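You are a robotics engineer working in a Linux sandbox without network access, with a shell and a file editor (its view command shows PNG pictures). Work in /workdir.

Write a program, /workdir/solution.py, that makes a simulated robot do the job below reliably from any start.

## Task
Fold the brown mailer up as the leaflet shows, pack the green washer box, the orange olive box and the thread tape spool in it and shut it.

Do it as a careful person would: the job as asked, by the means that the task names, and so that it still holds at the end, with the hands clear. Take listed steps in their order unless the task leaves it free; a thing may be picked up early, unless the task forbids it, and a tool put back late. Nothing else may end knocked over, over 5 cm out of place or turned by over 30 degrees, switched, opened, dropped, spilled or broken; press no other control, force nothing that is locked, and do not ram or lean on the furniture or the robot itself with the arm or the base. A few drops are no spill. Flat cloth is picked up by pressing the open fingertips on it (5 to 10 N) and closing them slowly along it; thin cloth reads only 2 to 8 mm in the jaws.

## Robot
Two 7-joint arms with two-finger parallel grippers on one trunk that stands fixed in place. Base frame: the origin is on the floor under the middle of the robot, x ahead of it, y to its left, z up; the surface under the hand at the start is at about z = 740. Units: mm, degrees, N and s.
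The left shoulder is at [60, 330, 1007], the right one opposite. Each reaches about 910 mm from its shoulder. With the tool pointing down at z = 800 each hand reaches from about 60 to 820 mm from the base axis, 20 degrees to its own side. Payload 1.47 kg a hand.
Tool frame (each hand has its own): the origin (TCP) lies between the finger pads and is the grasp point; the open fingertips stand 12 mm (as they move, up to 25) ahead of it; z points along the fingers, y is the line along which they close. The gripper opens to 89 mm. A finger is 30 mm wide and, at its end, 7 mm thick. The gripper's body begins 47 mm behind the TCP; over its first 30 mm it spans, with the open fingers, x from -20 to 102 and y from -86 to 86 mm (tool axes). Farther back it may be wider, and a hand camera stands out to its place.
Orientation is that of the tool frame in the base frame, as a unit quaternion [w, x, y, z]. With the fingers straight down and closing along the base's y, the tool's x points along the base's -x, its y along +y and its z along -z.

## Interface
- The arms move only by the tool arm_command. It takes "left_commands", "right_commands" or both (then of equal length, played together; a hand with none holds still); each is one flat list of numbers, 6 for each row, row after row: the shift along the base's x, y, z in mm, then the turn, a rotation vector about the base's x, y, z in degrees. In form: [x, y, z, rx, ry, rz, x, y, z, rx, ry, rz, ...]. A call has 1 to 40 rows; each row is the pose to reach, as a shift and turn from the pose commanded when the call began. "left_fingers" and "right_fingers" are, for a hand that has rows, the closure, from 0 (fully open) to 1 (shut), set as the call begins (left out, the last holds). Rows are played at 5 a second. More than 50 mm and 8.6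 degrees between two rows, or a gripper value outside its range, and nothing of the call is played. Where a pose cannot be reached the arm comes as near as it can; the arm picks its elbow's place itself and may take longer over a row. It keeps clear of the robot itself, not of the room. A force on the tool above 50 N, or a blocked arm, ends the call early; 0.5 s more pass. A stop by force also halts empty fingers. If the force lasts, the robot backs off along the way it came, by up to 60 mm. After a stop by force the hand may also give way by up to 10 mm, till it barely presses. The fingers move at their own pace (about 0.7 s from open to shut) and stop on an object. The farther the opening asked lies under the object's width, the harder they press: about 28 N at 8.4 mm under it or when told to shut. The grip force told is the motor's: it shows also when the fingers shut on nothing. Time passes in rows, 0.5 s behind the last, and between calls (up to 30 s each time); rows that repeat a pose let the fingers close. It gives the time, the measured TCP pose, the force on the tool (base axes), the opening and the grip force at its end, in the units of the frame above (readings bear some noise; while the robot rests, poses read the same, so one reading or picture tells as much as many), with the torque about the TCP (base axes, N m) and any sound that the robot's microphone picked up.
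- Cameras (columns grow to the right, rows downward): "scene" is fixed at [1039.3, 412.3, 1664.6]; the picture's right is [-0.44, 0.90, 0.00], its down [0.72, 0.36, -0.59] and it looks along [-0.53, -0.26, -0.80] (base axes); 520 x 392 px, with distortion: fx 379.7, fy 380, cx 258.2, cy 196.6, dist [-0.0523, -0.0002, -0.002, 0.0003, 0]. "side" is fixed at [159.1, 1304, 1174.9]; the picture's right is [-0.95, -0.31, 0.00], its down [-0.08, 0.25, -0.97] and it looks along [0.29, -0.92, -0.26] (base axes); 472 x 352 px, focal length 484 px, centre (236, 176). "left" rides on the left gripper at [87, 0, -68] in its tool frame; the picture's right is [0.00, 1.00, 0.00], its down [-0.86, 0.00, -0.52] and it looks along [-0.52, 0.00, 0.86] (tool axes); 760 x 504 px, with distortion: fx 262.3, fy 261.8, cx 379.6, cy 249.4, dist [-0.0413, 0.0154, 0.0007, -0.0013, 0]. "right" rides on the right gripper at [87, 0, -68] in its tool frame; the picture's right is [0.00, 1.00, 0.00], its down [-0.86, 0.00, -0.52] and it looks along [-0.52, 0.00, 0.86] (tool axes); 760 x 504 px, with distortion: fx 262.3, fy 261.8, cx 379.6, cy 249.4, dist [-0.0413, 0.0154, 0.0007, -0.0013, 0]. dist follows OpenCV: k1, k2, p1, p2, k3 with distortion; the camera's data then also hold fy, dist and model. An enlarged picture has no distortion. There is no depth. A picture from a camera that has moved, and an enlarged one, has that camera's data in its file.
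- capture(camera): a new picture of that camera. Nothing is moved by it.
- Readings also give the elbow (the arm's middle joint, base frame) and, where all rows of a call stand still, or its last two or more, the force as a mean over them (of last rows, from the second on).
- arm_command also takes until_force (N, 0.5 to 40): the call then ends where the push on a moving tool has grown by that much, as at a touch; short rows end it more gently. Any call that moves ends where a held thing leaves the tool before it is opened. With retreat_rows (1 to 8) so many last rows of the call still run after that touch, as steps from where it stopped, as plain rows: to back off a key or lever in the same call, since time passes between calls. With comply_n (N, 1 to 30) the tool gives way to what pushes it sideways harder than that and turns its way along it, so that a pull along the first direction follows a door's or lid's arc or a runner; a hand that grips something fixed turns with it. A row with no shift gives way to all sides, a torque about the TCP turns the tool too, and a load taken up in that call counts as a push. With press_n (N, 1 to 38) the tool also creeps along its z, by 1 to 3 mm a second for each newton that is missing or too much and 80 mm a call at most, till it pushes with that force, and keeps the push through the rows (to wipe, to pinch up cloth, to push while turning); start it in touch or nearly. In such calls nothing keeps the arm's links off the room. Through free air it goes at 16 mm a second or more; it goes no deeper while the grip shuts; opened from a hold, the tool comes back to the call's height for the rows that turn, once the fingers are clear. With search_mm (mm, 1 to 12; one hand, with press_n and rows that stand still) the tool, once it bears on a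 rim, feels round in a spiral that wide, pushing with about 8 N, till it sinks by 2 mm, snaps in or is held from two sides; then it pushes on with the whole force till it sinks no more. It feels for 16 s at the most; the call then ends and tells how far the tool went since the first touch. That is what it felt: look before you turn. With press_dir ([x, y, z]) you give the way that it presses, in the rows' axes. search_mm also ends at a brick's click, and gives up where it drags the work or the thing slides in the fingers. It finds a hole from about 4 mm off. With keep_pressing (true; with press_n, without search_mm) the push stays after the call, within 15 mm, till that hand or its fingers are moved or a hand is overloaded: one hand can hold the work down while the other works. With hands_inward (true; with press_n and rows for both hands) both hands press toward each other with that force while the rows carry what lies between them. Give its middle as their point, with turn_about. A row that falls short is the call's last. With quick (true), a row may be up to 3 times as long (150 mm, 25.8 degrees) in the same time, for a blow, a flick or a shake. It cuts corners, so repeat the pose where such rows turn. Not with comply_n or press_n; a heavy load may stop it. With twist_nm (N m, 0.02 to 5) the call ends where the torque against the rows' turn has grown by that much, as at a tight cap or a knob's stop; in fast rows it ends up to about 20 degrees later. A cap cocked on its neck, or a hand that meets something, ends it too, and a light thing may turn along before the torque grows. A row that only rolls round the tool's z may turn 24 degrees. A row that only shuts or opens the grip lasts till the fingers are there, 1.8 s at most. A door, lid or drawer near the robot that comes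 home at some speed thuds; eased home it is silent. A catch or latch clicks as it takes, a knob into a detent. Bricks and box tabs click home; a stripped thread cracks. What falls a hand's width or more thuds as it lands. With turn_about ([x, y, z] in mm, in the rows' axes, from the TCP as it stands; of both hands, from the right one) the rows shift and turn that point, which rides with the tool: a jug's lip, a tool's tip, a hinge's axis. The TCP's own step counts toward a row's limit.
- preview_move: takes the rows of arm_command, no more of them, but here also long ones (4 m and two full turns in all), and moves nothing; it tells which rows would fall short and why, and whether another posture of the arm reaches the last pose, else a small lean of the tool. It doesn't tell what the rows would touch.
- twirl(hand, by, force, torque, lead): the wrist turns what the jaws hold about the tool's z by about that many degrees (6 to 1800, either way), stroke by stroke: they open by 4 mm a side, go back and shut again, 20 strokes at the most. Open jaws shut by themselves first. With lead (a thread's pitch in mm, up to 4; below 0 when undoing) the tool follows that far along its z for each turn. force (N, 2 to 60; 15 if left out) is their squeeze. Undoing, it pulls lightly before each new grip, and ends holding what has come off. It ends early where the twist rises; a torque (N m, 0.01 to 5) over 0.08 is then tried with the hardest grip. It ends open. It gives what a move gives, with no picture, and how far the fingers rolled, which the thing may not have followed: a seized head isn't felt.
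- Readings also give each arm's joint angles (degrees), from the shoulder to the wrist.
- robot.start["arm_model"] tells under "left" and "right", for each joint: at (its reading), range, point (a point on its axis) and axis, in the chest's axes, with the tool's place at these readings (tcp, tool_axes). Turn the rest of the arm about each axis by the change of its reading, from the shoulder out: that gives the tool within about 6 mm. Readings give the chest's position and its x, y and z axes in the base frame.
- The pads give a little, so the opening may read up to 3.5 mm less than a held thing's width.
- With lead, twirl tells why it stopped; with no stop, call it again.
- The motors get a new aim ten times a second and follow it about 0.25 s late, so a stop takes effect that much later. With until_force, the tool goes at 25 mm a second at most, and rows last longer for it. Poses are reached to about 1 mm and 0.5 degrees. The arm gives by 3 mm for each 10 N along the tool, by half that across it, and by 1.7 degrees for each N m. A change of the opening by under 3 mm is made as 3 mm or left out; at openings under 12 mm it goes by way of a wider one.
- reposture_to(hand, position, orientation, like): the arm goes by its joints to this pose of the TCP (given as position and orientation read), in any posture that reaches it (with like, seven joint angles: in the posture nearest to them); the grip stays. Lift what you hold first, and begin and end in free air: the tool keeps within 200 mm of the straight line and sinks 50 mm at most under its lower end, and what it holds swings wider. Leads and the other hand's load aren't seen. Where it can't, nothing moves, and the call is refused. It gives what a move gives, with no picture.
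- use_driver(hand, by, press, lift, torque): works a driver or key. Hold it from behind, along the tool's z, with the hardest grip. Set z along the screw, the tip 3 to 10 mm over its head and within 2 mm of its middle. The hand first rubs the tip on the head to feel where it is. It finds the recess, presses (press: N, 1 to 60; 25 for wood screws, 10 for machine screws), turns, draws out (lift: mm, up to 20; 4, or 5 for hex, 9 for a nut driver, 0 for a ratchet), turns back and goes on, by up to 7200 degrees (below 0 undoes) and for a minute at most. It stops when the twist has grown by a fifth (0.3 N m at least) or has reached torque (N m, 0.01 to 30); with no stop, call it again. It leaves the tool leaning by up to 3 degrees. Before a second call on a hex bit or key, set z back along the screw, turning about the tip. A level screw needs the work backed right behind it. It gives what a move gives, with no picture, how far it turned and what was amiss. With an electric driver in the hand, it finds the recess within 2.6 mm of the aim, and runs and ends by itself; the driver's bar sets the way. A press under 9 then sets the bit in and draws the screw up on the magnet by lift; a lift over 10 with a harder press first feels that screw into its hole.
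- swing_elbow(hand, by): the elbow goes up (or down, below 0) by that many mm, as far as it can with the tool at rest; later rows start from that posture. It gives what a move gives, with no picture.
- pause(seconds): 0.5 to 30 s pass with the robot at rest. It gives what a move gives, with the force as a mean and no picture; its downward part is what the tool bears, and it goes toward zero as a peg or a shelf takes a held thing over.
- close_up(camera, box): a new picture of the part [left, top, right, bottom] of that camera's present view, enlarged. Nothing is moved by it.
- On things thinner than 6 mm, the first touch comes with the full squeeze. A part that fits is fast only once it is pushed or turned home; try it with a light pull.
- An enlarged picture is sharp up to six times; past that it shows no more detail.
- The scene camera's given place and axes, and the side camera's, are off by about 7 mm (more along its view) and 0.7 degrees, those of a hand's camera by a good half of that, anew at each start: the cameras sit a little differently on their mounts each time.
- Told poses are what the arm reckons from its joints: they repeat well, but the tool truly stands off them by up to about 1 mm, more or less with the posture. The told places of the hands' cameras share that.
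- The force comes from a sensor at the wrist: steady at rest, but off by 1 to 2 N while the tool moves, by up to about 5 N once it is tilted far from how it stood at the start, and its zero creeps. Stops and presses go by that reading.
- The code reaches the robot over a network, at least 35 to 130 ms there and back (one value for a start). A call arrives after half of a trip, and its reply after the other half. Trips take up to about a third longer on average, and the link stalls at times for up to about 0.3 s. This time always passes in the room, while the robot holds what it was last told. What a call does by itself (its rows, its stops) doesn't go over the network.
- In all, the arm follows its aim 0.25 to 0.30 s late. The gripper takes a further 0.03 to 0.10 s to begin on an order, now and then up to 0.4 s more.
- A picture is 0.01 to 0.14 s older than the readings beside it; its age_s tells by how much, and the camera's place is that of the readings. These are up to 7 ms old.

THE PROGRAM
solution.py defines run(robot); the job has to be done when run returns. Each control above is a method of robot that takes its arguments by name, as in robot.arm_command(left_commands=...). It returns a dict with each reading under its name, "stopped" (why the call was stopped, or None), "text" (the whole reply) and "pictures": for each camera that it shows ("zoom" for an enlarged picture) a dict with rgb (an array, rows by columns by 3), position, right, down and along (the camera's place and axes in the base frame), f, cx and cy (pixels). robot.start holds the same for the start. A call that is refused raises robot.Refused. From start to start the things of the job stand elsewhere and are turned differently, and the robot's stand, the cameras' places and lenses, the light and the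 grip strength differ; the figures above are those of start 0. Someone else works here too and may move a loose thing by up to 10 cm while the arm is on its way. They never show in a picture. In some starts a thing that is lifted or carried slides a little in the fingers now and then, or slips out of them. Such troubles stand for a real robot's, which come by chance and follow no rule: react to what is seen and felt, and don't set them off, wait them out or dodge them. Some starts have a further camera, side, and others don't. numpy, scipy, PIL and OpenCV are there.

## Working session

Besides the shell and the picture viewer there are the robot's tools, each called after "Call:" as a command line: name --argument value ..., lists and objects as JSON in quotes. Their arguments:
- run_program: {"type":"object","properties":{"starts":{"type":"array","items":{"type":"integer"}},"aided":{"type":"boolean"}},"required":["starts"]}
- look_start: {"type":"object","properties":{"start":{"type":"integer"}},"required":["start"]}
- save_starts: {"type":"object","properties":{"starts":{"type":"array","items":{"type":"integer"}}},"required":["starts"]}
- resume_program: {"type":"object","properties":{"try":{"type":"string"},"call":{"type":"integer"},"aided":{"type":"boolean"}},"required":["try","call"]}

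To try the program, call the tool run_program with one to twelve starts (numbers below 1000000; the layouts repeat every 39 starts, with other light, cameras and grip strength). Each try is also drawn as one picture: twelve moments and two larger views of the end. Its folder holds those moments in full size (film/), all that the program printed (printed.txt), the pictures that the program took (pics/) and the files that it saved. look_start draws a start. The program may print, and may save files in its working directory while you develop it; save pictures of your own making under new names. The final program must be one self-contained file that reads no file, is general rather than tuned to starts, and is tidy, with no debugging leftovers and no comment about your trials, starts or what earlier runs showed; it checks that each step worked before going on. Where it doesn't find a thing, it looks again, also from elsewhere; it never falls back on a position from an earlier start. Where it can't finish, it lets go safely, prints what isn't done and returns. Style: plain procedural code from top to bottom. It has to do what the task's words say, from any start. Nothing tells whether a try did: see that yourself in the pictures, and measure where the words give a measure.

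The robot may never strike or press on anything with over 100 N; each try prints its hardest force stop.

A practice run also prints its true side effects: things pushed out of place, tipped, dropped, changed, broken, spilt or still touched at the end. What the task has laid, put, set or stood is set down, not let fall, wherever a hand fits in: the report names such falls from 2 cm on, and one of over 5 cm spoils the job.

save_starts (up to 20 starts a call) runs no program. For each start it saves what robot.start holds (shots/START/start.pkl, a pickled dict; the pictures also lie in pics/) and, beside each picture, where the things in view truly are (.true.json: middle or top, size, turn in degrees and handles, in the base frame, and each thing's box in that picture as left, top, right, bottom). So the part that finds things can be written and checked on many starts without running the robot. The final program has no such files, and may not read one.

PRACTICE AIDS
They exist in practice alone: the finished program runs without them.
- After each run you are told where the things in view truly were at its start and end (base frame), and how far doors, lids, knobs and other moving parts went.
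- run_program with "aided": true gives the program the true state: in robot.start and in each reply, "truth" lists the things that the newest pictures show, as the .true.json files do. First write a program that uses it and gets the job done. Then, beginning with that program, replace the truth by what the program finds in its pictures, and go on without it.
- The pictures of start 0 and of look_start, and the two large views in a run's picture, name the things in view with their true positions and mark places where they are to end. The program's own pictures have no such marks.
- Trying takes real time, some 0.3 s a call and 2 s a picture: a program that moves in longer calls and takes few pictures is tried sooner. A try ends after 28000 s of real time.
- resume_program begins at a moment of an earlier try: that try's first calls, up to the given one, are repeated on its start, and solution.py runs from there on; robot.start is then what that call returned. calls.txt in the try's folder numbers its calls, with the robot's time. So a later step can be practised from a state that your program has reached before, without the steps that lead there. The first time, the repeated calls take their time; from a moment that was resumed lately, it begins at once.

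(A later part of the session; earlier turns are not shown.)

```bash
cd /workdir && cat lay.py dbg.py e8.py mk.sh last.sh
```

```text
# ---------------------------------------------------------------- looking over the table

def overview_pose(hand):
    """The pose in which the hand's camera looks straight down from high up."""
    return tool([525, -SIGN[hand] * 180, 1030], [sin(31), 0, -cos(31)], X)


def overview():
    go({h: overview_pose(h) for h in HANDS}, mm=48, jaws={h: 80 for h in HANDS}, rest=1)
    return look(*HANDS)


def survey():
    pairs = [[view_of(h, state['reply']['pictures'][h]) for h in HANDS]]
    for hand in sorted(HANDS, key=lambda h: -np.linalg.norm(overview_pose(h)[:2, 3] - aim[OTHER[h]][:2, 3])):
        swing_to(hand, overview_pose(hand))
        state['robot'].pause(seconds=0.5)
        pairs.append(look(*HANDS))
    views = pairs[-1]
    place, match = fine_fit(views, calibrate(pairs))
    if match < 0.6:
        raise Failed('the flat mailer was not found')
    state.update(mailer=lying(*place), edge=find_edge(views))
    state['bare'] = np.nan_to_num(np.fmax.reduce([from_above(v, 'bare') for pair in pairs for v in pair])) > 0.5
    for name in THINGS:
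        things[name] = find_thing(name, views)
    check('survey', match)


def find_mailer(views, free=()):
    """Updates the mailer's place and the free creases' angles from these views; returns whether it was found."""
    known = np.r_[place_of(state['mailer']), [fold[name] for name in free]]
    values, match = fine_fit(views, rough_fit(views, [known], free), free)
    if match < 0.75:
        guesses = [known + np.r_[dx, dy, turn, np.zeros(len(free))]
                   for dx in (-70, 0, 70) for dy in (-70, 0, 70) for turn in (-30, 0, 30)]
        values, match = max((values, match), fine_fit(views, rough_fit(views, guesses, free), free), key=lambda t: t[1])
    if match > 0.55:
        state['mailer'] = lying(*values[:3])
        fold.update(zip(free, values[3:]))
    check('mailer', match, free)
    return match > 0.55


# ---------------------------------------------------------------- handling the things

def grasp_pose(name, hand, upright):
    """The best pose to take a thing in, or None; upright, it is across its width and fit for packing."""
    x, y, yaw = things[name]
    length, width = THINGS[name]
    outward = unit([x - 60, y + 330 * SIGN[hand], 0])
    if length == width:
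        yaw = np.degrees(np.arctan2(outward[1], outward[0]))
    options = []
    for turn in (0, 180) if upright and length != width else (0, 90, 180, 270):
        camera = rot(Z * (yaw + turn))[:, 0]
        for lean in (0,) if upright else (0, 15, 30):
            along = np.sign(camera @ outward) * sin(lean) * camera - cos(lean) * Z
            T = tool([x, y, TABLE + 4.5 + 12 * sin(lean)], along, camera, tips(width))
            joints, margin = joints_for(hand, pose(25 * outward) @ T)
            roll = -SIGN[hand] * np.degrees(np.arctan2(np.cross(camera, outward)[2], camera @ outward))
            if margin > 10 and abs(roll) < 150:
                options.append((6 * lean + abs(roll - 70 * upright) + 50 * (turn % 180 > 0 and length != width), T))
    return min(options, key=lambda option: option[0])[1] if options else None


def hand_for(name):
    return 'left' if things[name][1] > state['mailer'][1, 3] * 0.3 else 'right'


def look_for(name):
    """Makes sure that a thing's place is known, looking from several places if need be."""
    for shift in ([0, 0], [70, 130], [-100, 170], [100, -40]):
        if things[name] is None:
            for h in HANDS:
                swing_to(h, pose([shift[0], -SIGN[h] * shift[1], 0]) @ overview_pose(h), 80)
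            things[name] = find_thing(name, look(*HANDS))
    if things[name] is None:
        raise Failed(f'the {name} was not found')


def pick_up(name, upright):
    """Takes a thing off the table; returns the hand that holds it, or None."""
    look_for(name)
    hand = hand_for(name)
    for attempt in range(3):
        grasp = grasp_pose(name, hand, upright)
        if grasp is None:
            return None
        hover = pose(110 * Z) @ grasp
        if attempt and np.linalg.norm(hover[:3, 3] - aim[hand][:3, 3]) < 25 and np.linalg.norm(rotvec(hover[:3, :3] @ aim[hand][:3, :3].T)) < 25:
            break
        travel(hand, hover)
        things[name] = find_thing(name, look(hand))
        check(name)
        if things[name] is None:
            return None
    else:
        return None
    across = np.abs(rot(Z * things[name][2])[:, :2].T @ grasp[:3, 1]) @ THINGS[name] if len(set(THINGS[name])) > 1 else THINGS[name][0]
    go({hand: pose(22 * Z) @ grasp}, jaws={hand: across + 24})
    if not move({hand: grasp}, mm=5, until_force=8):
        set_jaws(hand, 0)
    show('grasped', hand, True)
    if abs(opening(hand) - across + 1) < 5 and not move({hand: shifted(hand, 35 * Z)}, mm=15, holding=True):
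        return hand
    set_jaws(hand, across + 24)
    go({hand: hover})
    return None


def travel(hand, T):
    """Goes to a pose above the table by way of a height that clears the mailer."""
    safe = TABLE + (130 if fold['front wall'] < 10 else 270)
    if aim[hand][2, 3] < safe - 30:
        go({hand: pose((safe - aim[hand][2, 3]) * Z) @ aim[hand]}, mm=48)
    swing_to(hand, pose(max(0, safe - T[2, 3]) * Z) @ T)
    go({hand: T}, mm=48, jaws={hand: 80}, rest=1)


def set_down(hand, T, play):
    """Lowers what the hand holds till it stands, and opens the jaws by that play; returns whether it was still held."""
    held = not move({hand: pose(12 * Z) @ T}, mm=30, holding=True) and opening(hand) > 30
    if held:
        move({hand: pose(-3 * Z) @ T}, mm=3, until_force=3, holding=True)
        show('set down', hand)
        set_jaws(hand, opening(hand) + play)
    return held


def stroke_to(target, share=1.0):
    """The blank's pose that share of the way to the target, as it turns about a point near its middle."""
    start = state['mailer'] @ pose(PIVOT)
    end = target @ pose(PIVOT)
    return pose(between(start, end, min(1, 2 * share))[:3, 3], between(start, end, share)[:3, :3]) @ pose(-PIVOT)


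def room_around(target, but):
    """How far each place of the table is from where the blank and the hands will pass, and from the other things."""
    bodies = [apply(stroke_to(target, t), np.c_[outline, np.zeros(len(outline))])
              for t in np.linspace(0, 1, 40) for outline in OUTLINES.values()]
    bodies += [apply(target, [(s * x, y, 0) for x, y in zone for s in (-1, 1)])
               for zone in ([(330, -70), (330, 0)], [(235, -60), (235, 180), (150, 250)])]
    bodies += [place + np.array([[45, 45, 0], [45, -45, 0], [-45, 45, 0], [-45, -45, 0]])
               for name, place in things.items() if but and name != but and place is not None]
    taken = covered(GRID.shape[:2], [(body[:, :2] - GRID[0, 0])[:, ::-1] / CELL for body in bodies])
    return cv2.distanceTransform(np.uint8(taken == 0), cv2.DIST_L2, 5) * CELL


def is_in_the_way(name, target):
    row, column = np.int32((things[name][:2] - GRID[0, 0]) / CELL)
    return room_around(target, None)[row, column] < 45 or grasp_pose(name, hand_for(name), True) is None


def put_aside(name, target):
    """Moves a thing to a bare place of the table that is out of the way and within easy reach."""
    hand = pick_up(name, upright=False)
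    if hand:
        bare = cv2.morphologyEx(np.uint8(state['bare']), cv2.MORPH_CLOSE, np.ones((2, 2)))
        room = np.minimum(room_around(target, name) - 12, cv2.distanceTransform(bare, cv2.DIST_L2, 5) * CELL)
        room[(np.abs(np.linalg.norm(GRID - [60, -330 * SIGN[hand]], axis=2) - 500) > 150) | (GRID[..., 1] * SIGN[hand] > 0)] = 0
        room[np.abs(GRID[..., 0] - state['edge'] - 230) > 170] = 0
        spot = GRID.reshape(-1, 2)[(20 * np.minimum(room, 52) - np.linalg.norm(GRID - things[name][:2], axis=2)).argmax()]
        above = pose([*(spot - things[name][:2]), 0]) @ aim[hand]
        if not move({hand: above}, mm=30, holding=True) and set_down(hand, pose(-35 * Z) @ above, 20):
            things[name][:2] = spot
        go({hand: shifted(hand, 100 * Z)}, mm=48, rest=1)
        things[name] = find_thing(name, look(hand))
        check(name)


def clear_the_way(target):
    for name in sorted(THINGS, key=lambda n: 0 if things[n] is None else -abs(things[n][1])):
        for attempt in range(5):
            look_for(name)
            if not is_in_the_way(name, target):
                break
            put_aside(name, target)
        else:
            raise Failed(f'the {name} could not be put aside')
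    for hand in HANDS:
        if np.linalg.norm(aim[hand] - overview_pose(hand)) > 1:
            travel(hand, overview_pose(hand))


# ---------------------------------------------------------------- laying the blank at the table's edge

def slide_blank(target):
    """Drags the blank toward the target under two fingertips, turning it by a right angle at most."""
    error = (place_of(target)[2] - place_of(state['mailer'])[2] + 180) % 360 - 180
    turn = np.clip(error, -90, 90)
    start, end = apply(state['mailer'], PIVOT), apply(target, PIVOT)

    def fingertip(hand, share, height=0.0):
        turned = rot(Z * turn * (share - 0.5))
        middle = start + (end - start) * min(1, share * (1 + abs(turn) / 90))
        return tool(middle + turned @ [0, -SIGN[hand] * 95, CARD / 2 + height], -Z, turned[:, 0], tips(0))

    go({h: [fingertip(h, 0, 120), fingertip(h, 0, 30)] for h in HANDS}, mm=48, jaws={h: 0 for h in HANDS})
    go({h: fingertip(h, 0, 2) for h in HANDS}, mm=15)
    go({h: aim[h] for h in HANDS}, rest=7, press_n=state.get('press', 15))
    show('pressed')
    move({h: [fingertip(h, t) @ np.linalg.inv(fingertip(h, 0)) @ aim[h] for t in np.linspace(0, 1, 11)[1:]] for h in HANDS},
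         mm=15, deg=5, press_n=state.get('press', 15), rest=1)
    show('slid')
    go({h: shifted(h, 60 * Z) for h in HANDS})
    state['mailer'] = pose(end - start) @ turn_about(start, Z * turn) @ state['mailer']
    check('meant')


def lay_blank(target):
    for attempt in range(10):
        if not find_mailer(overview()):
            raise Failed('the flat mailer was not found')
        x, y, yaw = place_of(np.linalg.inv(target) @ state['mailer'])
        if abs(x) < 30 and abs(y) < 5 and abs(yaw) < 4:
            return
        slide_blank(target)
    raise Failed("the mailer could not be laid at the table's edge")

# ================= debugging helpers (not for the final program)
import pickle
from PIL import Image
SHEET=[]
np.set_printoptions(suppress=True,linewidth=200)
def note(r):
    extra=[l for l in r['text'].split('\n') if not l.startswith(('time','left_','right_','chest')) and 'joints allow' not in l and 'changed by as much' not in l and l.strip()]
    if extra: print('   !!',[e[:150] for e in extra])
def show(tag,hands=HANDS,q=False):
    r=state['reply'];Mi=np.linalg.inv(state['mailer']);s=f"{tag} t={r['time']}"
    for h in ([hands] if isinstance(hands,str) else hands):
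        T=where(h);tip=apply(Mi@T,[0,0,tips(opening(h))])
        s+=f" | {h[0]} tip {np.round(tip,1)} err {np.round(Mi[:3,:3]@(T[:3,3]-aim[h][:3,3]),1)} {np.linalg.norm(rotvec(T[:3,:3]@aim[h][:3,:3].T)):.1f}d F {np.round(Mi[:3,:3]@force(h),1)} op {opening(h)}"
        if q: s+=f" q {np.round(r[h+'_joint angles']).astype(int)}"
    print(s)
def dproject(c,P):
    P=np.asarray(P,float)-c['position'];d=P@c['along'];x=P@c['right']/d;y=P@c['down']/d
    return np.stack([c['cx']+c['f']*x,c['cy']+c.get('fy',c['f'])*y],-1)
def shortname(n): return ''.join(w[0].upper() if w in('left','right') else w[:2] for w in n.split())
def truths(rs,take=False):
    T={}
    for r in rs:
        for t in r.get('truth',[]): T[t['name']]=t
    A={n[13:]:t['now'] for n,t in T.items() if 'now' in t}
    m=T.get('brown mailer')
    print('   ANG',' '.join(f"{shortname(n)}={a:.0f}" for n,a in sorted(A.items()) if abs(a)>=1.5),(m['centre'],m['yaw'],m['tilt']) if m else None)
    if take:
        fold.update(A)
        if m: state['mailer']=truepose(T)
    state['T']=T
    return A
def truepose(T):
    from scipy.optimize import least_squares
    m=T['brown mailer']
    def res(p):
        M=frame(*p);e=list(np.array(m['centre'][:2])-p[:2])+[(p[2]-m['yaw'])*2]
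        for n,t in T.items():
            if 'pivot' in t and CREASES[n[13:]][0]=='base':
                _,o,d=CREASES[n[13:]];e+=list(apply(M,o*d)[:2]-t['pivot'][:2])
        return e
    return frame(*least_squares(res,[*m['centre'][:2],m['yaw']]).x)
def add(im,tag):
    im=cv2.resize(np.ascontiguousarray(im),(440,330),interpolation=cv2.INTER_AREA);cv2.putText(im,tag,(4,16),0,.55,(255,255,0),1);SHEET.append(im)
    L=SHEET;c=min(4,len(L));L=L+[L[0]*0]*(-len(L)%c)
    Image.fromarray(np.vstack([np.hstack(L[i:i+c]) for i in range(0,len(L),c)])).save('sheet.png')
def snap(tag='',at=(0,0,50),size=200,cams=('side',),take=False):
    rs=[]
    for cam in cams:
        if cam in HANDS:
            r=state['robot'].capture(camera=cam);rs.append(r);add(r['pictures'][cam]['rgb'],tag);continue
        c=state['cams'][cam];P=apply(state['mailer'],at);u,v=dproject(c,P);w=size*c['f']/((P-c['position'])@c['along'])
        H,W=c['rgb'].shape[:2]
        r=state['robot'].close_up(camera=cam,box=[float(max(0,u-w)),float(max(0,v-w*.75)),float(min(W,u+w)),float(min(H,v+w*.75))]);rs.append(r)
        add(r['pictures']['zoom']['rgb'],tag)
    print(tag,end='');return truths(rs,take)
LAST={}
def seen(r):
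    for t in r.get('truth',[]): LAST[t['name']]=t
    state.setdefault('shots',[]).append((state['reply']['time'],r['pictures'],r.get('truth'),dict(fold),place_of(state['mailer']) if 'mailer' in state else None,{h:np.array(m) for h,m in state['mounts'].items()},dict(state['casts'])))
    return r
def w180(a,p=360): return (a+p/2)%p-p/2
def check(tag,match=None,free=()):
    out=f"@ {tag} t={state['reply']['time']}"
    if match is not None: out+=f' match {match:.2f}'
    if tag in('survey','mailer','meant'):
        p=place_of(state['mailer']);out+=f' {np.round(p,1)}'
        if tag!='meant' and 'brown mailer' in LAST:
            e=p-place_of(truepose(LAST));e[2]=w180(e[2]);out+=f' ERR {np.round(e,1)}'
        out+=''.join(f" {shortname(n)}={fold[n]:.0f}"+(f"/{LAST['brown mailer '+n]['now']:.0f}" if 'brown mailer '+n in LAST else '') for n in free)
    if tag=='survey': out+=f" edge {state['edge']} mounts {[np.round(m,1).tolist() for m in state['mounts'].values()]}"
    for n in THINGS:
        if tag in(n,'survey'):
            p=things[n];out+=f" | {n[0]} {None if p is None else np.round(p).astype(int)}"
            if p is not None and n in LAST: out+=f" ERR {np.round(p[:2]-LAST[n]['centre'][:2],1)} {w180(p[2]-LAST[n]['yaw'],180)*(n[0]!='t'):.0f}"
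    print(out)
def frame(x,y,yaw): return pose([x,y,741.3],rot([0,0,yaw]))
def setup(robot,start,xyyaw):
    begin(robot);state['cams']=pickle.load(open(f'/workdir/shots/{start}/start.pkl','rb'))['pictures'];state['mailer']=frame(*xyyaw)
def run(robot):
    import traceback
    try: exp(robot)
    except (Failed,robot.Refused) as e:
        print('FAILED',e);show('end',q=True);snap('failed',cams=('side','scene'))
    except Exception: print(traceback.format_exc())
    pickle.dump(state.get('shots'),open('shots.pkl','wb'))
    print('\n'*3000)
def exp(robot):
    begin(robot);state['cams']=robot.start['pictures']
    survey()
    target=lying(state['edge']+85.5,np.clip(apply(state['mailer'],PIVOT)[1],-30,30),-90)
    clear_the_way(target)
    lay_blank(target)
#!/bin/bash
cat "$@" > /workdir/solution.py; python3 -m py_compile /workdir/solution.py
#!/bin/bash
# last.sh [run number] : prints the logs of that run
n=${1:-$(ls /workdir/runs | tail -1 | cut -d_ -f1)}
for d in /workdir/runs/${n}_start${2:-*}; do echo "== $d"; grep -v '^$' $d/printed.txt | sed 's/ [LR]\(baea\|frea\|ouwa\|inwa\|wato\)=\(89\|90\|91\)\b//g' | ( [ -n "$Q" ] && cat || sed 's/ q \[[^]]*\]//g' ) | sed 's/  */ /g; s/\[ /[/g; s/ \]/]/g' | grep -E "${G:-.}" | cut -c1-${W:-230}; [ -f $d/sheet.png ] && cp $d/sheet.png /workdir/v/sheet.png; done; true
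```

```bash
cd /workdir && cat steps.py steps2.py
```

```text
# ---------------------------------------------------------------- the steps

def on(name, point, z, x, angles={}, ahead=0.0):
    """A tool pose given in a panel's flat coordinates."""
    return panel(name, angles) @ tool(point, z, x, ahead)


def finger_at(point, normal, z, x, width, finger):
    """The tool pose in which one fingertip (+1 or -1 along the tool's y) touches a card's face."""
    T = tool(np.zeros(3), z, x)
    centre = point + normal * (3.5 + CARD / 2)
    T[:3, 3] = centre - T[:3, 2] * (tips(width) - 3.5) - T[:3, 1] * finger * (width / 2 + 3.5)
    return T


def bear_down(hand, newtons=22.0):
    """Lowers the fingertips onto the card and leaves them pressing straight down."""
    go({hand: aim[hand]}, rest=2)
    idle = force(hand)
    if not move({hand: shifted(hand, -20 * Z)}, mm=2, until_force=3):
        raise Failed('the hand found nothing to press on')
    outward = unit((aim[hand][:3, 3] - [60, -330 * SIGN[hand], 0]) * [1, 1, 0])
    error = -newtons * Z
    for _ in range(4):
        step = error * [0.25, 0.25, 0.42] + 0.12 * error[2] * outward
        go({hand: pose(aim[hand][:3, 3] + step, aim[hand][:3, :3])}, mm=4, rest=2)
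        error = force(hand) - idle - newtons * Z
        if np.linalg.norm(error[:2]) < 2 and abs(error[2]) < 0.2 * newtons:
            break


def lift(hand, height):
    go({hand: shifted(hand, height * Z)})
    aim[hand] = where(hand)


def slide_blank(target):
    M = state['mailer']

    def spot(h, height):
        return M @ tool([SIGN[h] * 200, 0, height], -Z, SIGN[h] * X, tips(0))

    for h in HANDS:
        swing_to(h, spot(h, 80), 0)
    go({h: spot(h, 5) for h in HANDS})
    move({h: aim[h] for h in HANDS}, rest=10, press_n=8)
    show('pressed')
    go({h: [between(M, target, t) @ np.linalg.inv(M) @ aim[h] for t in np.linspace(0.2, 1, 5)] for h in HANDS}, mm=6, deg=2, press_n=8, rest=2)
    show('slid')
    go({h: shifted(h, 60 * Z) for h in HANDS})
    aim.update({h: where(h) for h in HANDS})
    state['mailer'] = target


def raise_front():
    M = state['mailer']
    back = [0, 56.5, 0]
    lean = np.array([0, -sin(20), -cos(20)])
    swing_to('left', on('base', [-20, 95, 70], lean, Y, ahead=tips(60)), 60)
    go({'left': on('base', [-20, 95, 12], lean, Y, ahead=tips(60))})
    bear_down('left')
    show('held', 'left')

    def ramp(book, depth, width=60):
        edge = apply(turn_about(back, -X * book), [35, -125.3, -CARD / 2])
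        rise = max(60, book)
        z = np.array([0, cos(rise), -sin(rise)])
        return M @ tool(edge + np.cross(X, z) * width / 2, z, -X, tips(width) - depth)

    def gripped(book, front):
        return M @ turn_about(back, -X * book) @ np.linalg.inv(M) @ on('front wall', [35, -116.5, 0], Y, -X, {'front wall': front})

    swing_to('right', M @ pose([0, -15, 80]) @ np.linalg.inv(M) @ ramp(0, 15), 60)
    go({'right': [M @ pose([0, -12, 0]) @ np.linalg.inv(M) @ ramp(0, 15), ramp(0, 15)]}, mm=15)
    show('edge', 'right', True)
    for a, b in ((0, 10), (10, 30), (30, 60)):
        go({'right': [ramp(t, 15 + t / 5) for t in np.linspace(a, b, 6)]}, mm=12, rest=1)
        show(f'ramp{b}', 'right')
        snap(f'ramp{b}', size=260)
    go({'right': gripped(66, 0)}, jaws={'right': 0}, mm=4, rest=3)
    show('gripped', 'right')
    if opening('right') < 1.5:
        raise Failed('the front wall is not in the jaws')
    go({'right': [gripped(b, 0) for b in np.linspace(66, 90, 5)]}, mm=15)
    show('book', q=True)
    snap('book', size=260)
    go({'right': [gripped(b, 90 - b) for b in np.linspace(90, 50, 6)]}, mm=15)
    show('back')
    lift('left', 15)
    go({'left': [shifted('left', [0, 0, 40]), shifted('left', [-230, 0, 120])]})
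    go({'right': [gripped(b, 90 - b) for b in np.linspace(50, 0, 8)]}, mm=12)
    show('down', 'right')
    fold.update({'front wall': 90, 'back wall': 48})
    snap('down', size=260)


def front_grip(x, camera, angle=90.0, out=0.0):
    return on('front wall', [x, -116.5, 0], Y, camera * X, {'front wall': angle}, out)


def crease_walls():
    go({'right': [front_grip(35, -1, a) for a in np.linspace(90, 138, 6)]}, mm=12, rest=1)
    show('front138', 'right')
    go({'right': [front_grip(35, -1, a) for a in np.linspace(138, 50, 10)]}, mm=12)

    def wing(wall, lid, out=0, raised=0):
        hinge = state['mailer'] @ turn_about([0, -56.5, 0], X * raised) @ np.linalg.inv(state['mailer'])
        return hinge @ on('lid', [-126, 192, 0], [cos(25), -sin(25), 0], -Y, {'back wall': wall, 'lid': lid}, out)

    now = fold['back wall']
    swing_to('left', wing(now, 0, 70), 45)
    go({'left': wing(now, 0)}, mm=15)
    set_jaws('left', 0)
    show('wing', HANDS, True)
    if opening('left') < 1.5:
        raise Failed('the wing is not in the jaws')
    for a, b in ((now, 90), (90, 120), (120, 148)):
        go({'left': [wing(t, np.interp(t, [100, 148], [0, -20]), 0, np.interp(t, [now, 70], [0, 2])) for t in np.linspace(a, b, 6)]}, mm=12, rest=2)
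        show(f'page{b}')
    snap(f'page{b}', size=200)
    go({'left': [wing(t, -6, 0, 1) for t in np.linspace(135, 76, 8)]}, mm=12)
    show('returned')
    set_jaws('left', 45)
    go({'left': wing(76, -6, 80), 'right': [front_grip(35, -1, a) for a in np.linspace(50, 77, 4)]}, mm=20)
    fold.update({'front wall': 77, 'back wall': 74, 'lid': -6})


def let_go_front(hand):
    set_jaws(hand, 45)
    lift(hand, 75)


def hold_front(hand):
    s = SIGN[hand]
    swing_to(hand, front_grip(s * 42, s, 90, 75), 60)
    go({hand: front_grip(s * 42, s)}, mm=15)
    set_jaws(hand, 0)
    show('hold', hand, True)
    if opening(hand) < 1.5:
        raise Failed('the front wall is not in the jaws')
    fold['front wall'] = 90


def peg(hand, wall, angle, radius):
    s, (_, up, at) = SIGN[hand], CREASES[wall + ' wall']
    rise, height, camera, swings = (34, 30, -Y, [-10, -5, 15, 35]) if wall == 'back' else (60, 26, s * X, [-10, 0, 10, 20])
    swing = np.interp(angle, [-25, 0, 60, 160], swings)
    T = tool(np.zeros(3), -cos(rise) * (s * cos(swing) * X - sin(swing) * up) - sin(rise) * Z, camera)
    lean = np.interp(angle, [-34, 0], [58, 72]) if wall == 'back' else 90
    W = panel(wall + ' wall', {wall + ' wall': lean}, np.eye(4))
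    face = W[:3, :3] @ [s * sin(angle), 0, -cos(angle)]
    point = apply(W, np.array([s * (90 + radius * cos(angle)), 0, radius * sin(angle)]) + up * (at + height))
    T[:3, 3] = point + face * (5.5 + np.abs(face @ T[:3, :2]) @ [11, 2]) - T[:3, 2] * (tips(0) - 4)
    T[2, 3] += max(0, 21 - apply(T, [0, 0, tips(0)])[2])
    return state['mailer'] @ T


def fold_ears(hand):
    outward = state['mailer'][:3, 0] * SIGN[hand]
    for wall, top in (('back', 160), ('front', 155)):
        start = peg(hand, wall, -34, 41)
        swing_to(hand, pose(55 * outward + 70 * Z) @ start, 0)
        go({hand: [pose(45 * outward + 10 * Z) @ start, start]}, mm=20)
        go({hand: [peg(hand, wall, t, np.interp(t, [30, 90], [40, 34])) for t in np.linspace(-12, top, 15)]}, mm=10, rest=2)
        show('ear', hand)
        snap(f'{hand} {wall} ear', at=(SIGN[hand] * 70, 0, 50), size=140, cams=('side',) if hand == 'right' else ('scene',))
        last = peg(hand, wall, 70, 36)
        go({hand: [peg(hand, wall, t, 34) for t in np.linspace(top, 85, 6)] + [last, pose(50 * outward + 20 * Z) @ last, pose(70 * outward + 90 * Z) @ last]}, mm=15)
        fold[f'{hand} {wall} ear'] = 83


def settle(hand):
    """Takes the load off a hand by aiming it where it stands."""
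    for _ in range(2):
        go({hand: where(hand)}, mm=5, rest=2)


def pinch_ears(hand):
    def pads(y, z, tilt, out=0):
        return on('base', [SIGN[hand] * 90.5, y, z], [0, sin(tilt), -cos(tilt)], -Y, ahead=tips(0) + out)

    swing_to(hand, pads(14, 29, 30, 90), 40)
    go({hand: pads(14, 29, 30)}, mm=15)
    set_jaws(hand, 0)
    show('pinched', HANDS, True)
    snap('pinched', at=(90, 0, 40), size=120)
    for y, z, tilt in ((6, 13, 15), (-1, 2, 0), (-4, -4, 0), (-6, -9, 0)):
        go({hand: pads(y, z, tilt)}, mm=3, deg=4, rest=2)
        show('pushed', HANDS, True)
        snap('pushed', at=(90, 0, 40), size=120)
        if force(hand)[2] > 33:
            break
    settle(hand)
    show('settled')
    fold.update({'back wall': 90, f'{hand} back ear': 90, f'{hand} front ear': 90})


def lid_push(angle):
    P = panel('lid', {'lid': angle}, np.eye(4))
    return state['mailer'] @ finger_at(apply(P, [-40, 208, 0]), P[:3, 2], [0.25, 0.62, -0.74], -X, 0, 0)


def open_lid_wide():
    swing_to('left', lid_push(20), 0)
    go({'left': [lid_push(a) for a in (0, -25, -47, -25, 0)]}, mm=12)
    fold['lid'] = -28


def roll_side(hand):
    s, holder, M = SIGN[hand], OTHER[hand], state['mailer']
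    cam = ('scene',) if hand == 'left' else ('side',)

    def jaws(u, z, rise, width, lean=6):
        inward = np.array([-s * sin(rise), 0, cos(rise)])
        along = np.array([-s * cos(rise), 0, -sin(rise)]) * cos(lean) + Y * sin(lean)
        return on('base', np.array([s * u, -27, z]) + inward * width / 2, along, Y, ahead=tips(width))

    level = aim[holder]
    swing_to(hand, jaws(310, 90, 40, 60), 60)
    go({holder: pose(112 * Z) @ level, hand: jaws(310, 30, 40, 60)}, mm=15)
    go({hand: [jaws(290, 14, 40, 60), jaws(262, 14, 40, 60)]}, mm=15)
    show('under', HANDS, True)
    go({holder: [pose(80 * Z) @ level, level], hand: [aim[hand], jaws(236, 15, 40, 60)]}, mm=12)
    for path in ([(200, 41, 40), (165, 57, 40), (136, 58, 40), (96.5, 52, 40)], [(96, 48, 55), (96, 45, 68), (96, 42, 90)]):
        go({hand: [jaws(*p, 60) for p in path]}, mm=8, deg=4, rest=2)
        show(f'plough{path[-1]}', HANDS, True)
        snap(f'{path[-1]}', at=(s * 80, 0, 60), size=150, cams=cam)
    for width, z in ((46, 32), (36, 8)):
        go({hand: jaws(96, z, 90, width)}, jaws={hand: width}, mm=6, rest=1)
    show('deep')
    go({hand: jaws(94.8, 7, 90, 9.7)}, jaws={hand: 0}, rest=5)
    show('squeezed')
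    snap('squeezed', at=(s * 80, 0, 40), size=120, cams=cam)
    set_jaws(hand, 24)
    print({k: v for k, v in state['reply'].items() if not k.startswith(('left', 'right', 'text', 'truth'))})
    set_jaws(hand, 0)
    print({k: v for k, v in state['reply'].items() if not k.startswith(('left', 'right', 'text', 'truth'))})
    snap('test', at=(s * 80, 0, 40), size=120, cams=cam)
    fold.update({f'{hand} {part}': 90 for part in ('outer wall', 'wall top', 'inner wall')})


def rim_finger(hand, height=0.0):
    s = SIGN[hand]
    return on('base', [s * 102, -8, 68.3 + height], [-s * sin(18), 0, -cos(18)], s * X, ahead=tips(50))


def hold_rim(hand):
    outward = state['mailer'][:3, 0] * SIGN[hand]
    swing_to(hand, pose(100 * outward) @ rim_finger(hand, 70), 50)
    go({hand: [pose(10 * outward) @ rim_finger(hand, 25), rim_finger(hand, 6)]}, mm=20)
    bear_down(hand, 26)
    show('rim', hand, True)


def seat_walls():
    def spot(h, height):
        return on('base', [SIGN[h] * 90, -12, 71 + height], -Z, SIGN[h] * X, ahead=tips(30))

    for h in HANDS:
        swing_to(h, pose(60 * SIGN[h] * state['mailer'][:3, 0]) @ spot(h, 70), 30)
    go({h: [spot(h, 25), spot(h, 4)] for h in HANDS}, mm=20)
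    move({h: aim[h] for h in HANDS}, rest=12, press_n=22)
    show('seated')
    snap('seated', size=150)
    go({h: [spot(h, 30), pose(110 * SIGN[h] * state['mailer'][:3, 0]) @ spot(h, 90)] for h in HANDS})
    snap('seated', size=150)


def let_go_rim(hand):
    go({hand: [shifted(hand, 15 * Z), shifted(hand, [SIGN[hand] * 130, -20, 70])]})


def tuck_grip(hand, angle, out=0.0):
    s = SIGN[hand]
    return on('tuck flap', [s * 60, 270, 0], [-s * cos(20), -sin(20), 0], -Y, {'tuck flap': angle}, out)


def crease_tuck(hand):
    swing_to(hand, tuck_grip(hand, 0, 70), 60)
    go({hand: tuck_grip(hand, 0)}, mm=15)
    set_jaws(hand, 0)
    show('tuck', hand, True)
    go({hand: [tuck_grip(hand, a) for a in np.linspace(0, 112, 12)]}, mm=15, rest=2)
    show('tuck112', hand, True)
    snap('tuck112', at=(0, 40, 130), size=150, cams=('side', 'scene'))
    go({hand: [tuck_grip(hand, a) for a in np.linspace(112, 62, 6)]}, mm=15)
    set_jaws(hand, 45)
    go({hand: tuck_grip(hand, 62, 90)})
    fold['tuck flap'] = 62


def wing_jaws(hand, u, z, swing, width):
    s = SIGN[hand]
    normal = np.array([s * sin(swing), 0, cos(swing)])
    along = np.array([-s * cos(swing), 0, sin(swing)]) * cos(25) - Y * sin(25)
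    return on('lid', np.array([s * u, 175, z]) - normal * width / 2, along, -Y, ahead=tips(width))


WING_PATH = ((134, -20, 25), (131, 15, 25), (119, 35, 22), (97, 44, 12), (72, 43, 0), (44, 36, 0))


def crease_wing(hand):
    s = SIGN[hand]
    swing_to(hand, wing_jaws(hand, 220, -50, 25, 62), 62)
    go({hand: wing_jaws(hand, *WING_PATH[0], 62)}, mm=25)
    for part in (WING_PATH[1:3], WING_PATH[3:]):
        go({hand: [wing_jaws(hand, *p, 62) for p in part]}, mm=10, rest=1)
        show('sweep', hand, True)
        snap('sweep', at=(s * 60, 50, 120), size=130, cams=('scene',))
    for width in (38, 14):
        go({hand: wing_jaws(hand, 42, width - 1.5, 0, width)}, jaws={hand: width}, mm=4, rest=2)
    show('hem', hand)
    snap('hem', at=(s * 60, 50, 120), size=130, cams=('scene',))
    leave_wing(hand)
    snap('wing', at=(s * 60, 50, 120), size=130, cams=('scene',))
    fold[f'{hand} lid wing'] = 92


def straddle(lid, tuck, width, pitch=None, reach=None):
    """Fingertips either side of the tuck flap's crease; pitch leaves the lid's finger free, reach the flap's."""
    L, F = (panel(name, {'lid': lid, 'tuck flap': tuck}, np.eye(4)) for name in ('lid', 'tuck flap'))
    front = apply(F, [42, 235 + 30, -2])
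    if reach is not None:
        across = np.array([0, cos(pitch), sin(pitch)])
        front = apply(L, [42, 235 - reach, -2]) - across * width
    elif pitch is None:
        backs = apply(L, [[42, y, -2] for y in np.arange(160, 235, 0.25)])
        across = unit(backs[np.argmin(np.abs(np.linalg.norm(backs - front, axis=1) - width))] - front)
    else:
        across = np.array([0, cos(pitch), sin(pitch)])
    return on('base', front + across * width / 2, np.cross(across, X), -X, ahead=tips(width) - 1.5)


def shut_lid(hand):
    def part(path, **options):
        go({hand: path}, mm=8, deg=5, rest=1, **options)
        show('shut', q=True)
        snap('shut', at=(0, 0, 90), size=150, cams=('side',))

    part([pose(40 * Z) @ straddle(-12, 60, 66, -20)] + [straddle(a, 62 + a / 7, 66, -20) for a in (-12, 0, 14, 28)])
    part([straddle(30, 68, 40)], jaws={hand: 40})
    part([straddle(*p, 40) for p in ((37, 85), (44, 102))], until_force=18)
    part([straddle(*p, 40) for p in ((49, 113), (56, 114))], until_force=18)
    part([straddle(*p, 40) for p in ((63, 111), (69, 106))], until_force=18)
    part([straddle(70, 100, 62, 20, 38)], jaws={hand: 62})
    part([straddle(a, 90, 62, 20, 38) for a in (77, 84)], until_force=18)
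    part([straddle(92, 90, 62, 20, 38)], until_force=15)
    part([shifted(hand, [0, -5, 30])])


def wall_grip(hand, out=0.0):
    return on('base', [SIGN[hand] * 90, -15, 28], [0, sin(22), -cos(22)], -Y, ahead=tips(9) + out)


def hold_wall(hand):
    outward = state['mailer'][:3, 0] * SIGN[hand]
    swing_to(hand, pose(90 * outward) @ wall_grip(hand, 110), 34)
    go({hand: [wall_grip(hand, 80), wall_grip(hand, 50), wall_grip(hand)]}, mm=20)
    set_jaws(hand, 0)
    show('wall', hand, True)


def let_go_wall(hand):
    outward = state['mailer'][:3, 0] * SIGN[hand]
    set_jaws(hand, 30)
    go({hand: [wall_grip(hand, 70), pose(110 * outward) @ wall_grip(hand, 110)]}, mm=25)


def leave_wing(hand):
    go({hand: wing_jaws(hand, 58, 30, 0, 36)}, jaws={hand: 36}, mm=6, rest=1)
    go({hand: [wing_jaws(hand, 75, 34, 0, 36), wing_jaws(hand, 100, 32, 0, 36), wing_jaws(hand, 220, 20, 0, 36)]}, mm=15)
```

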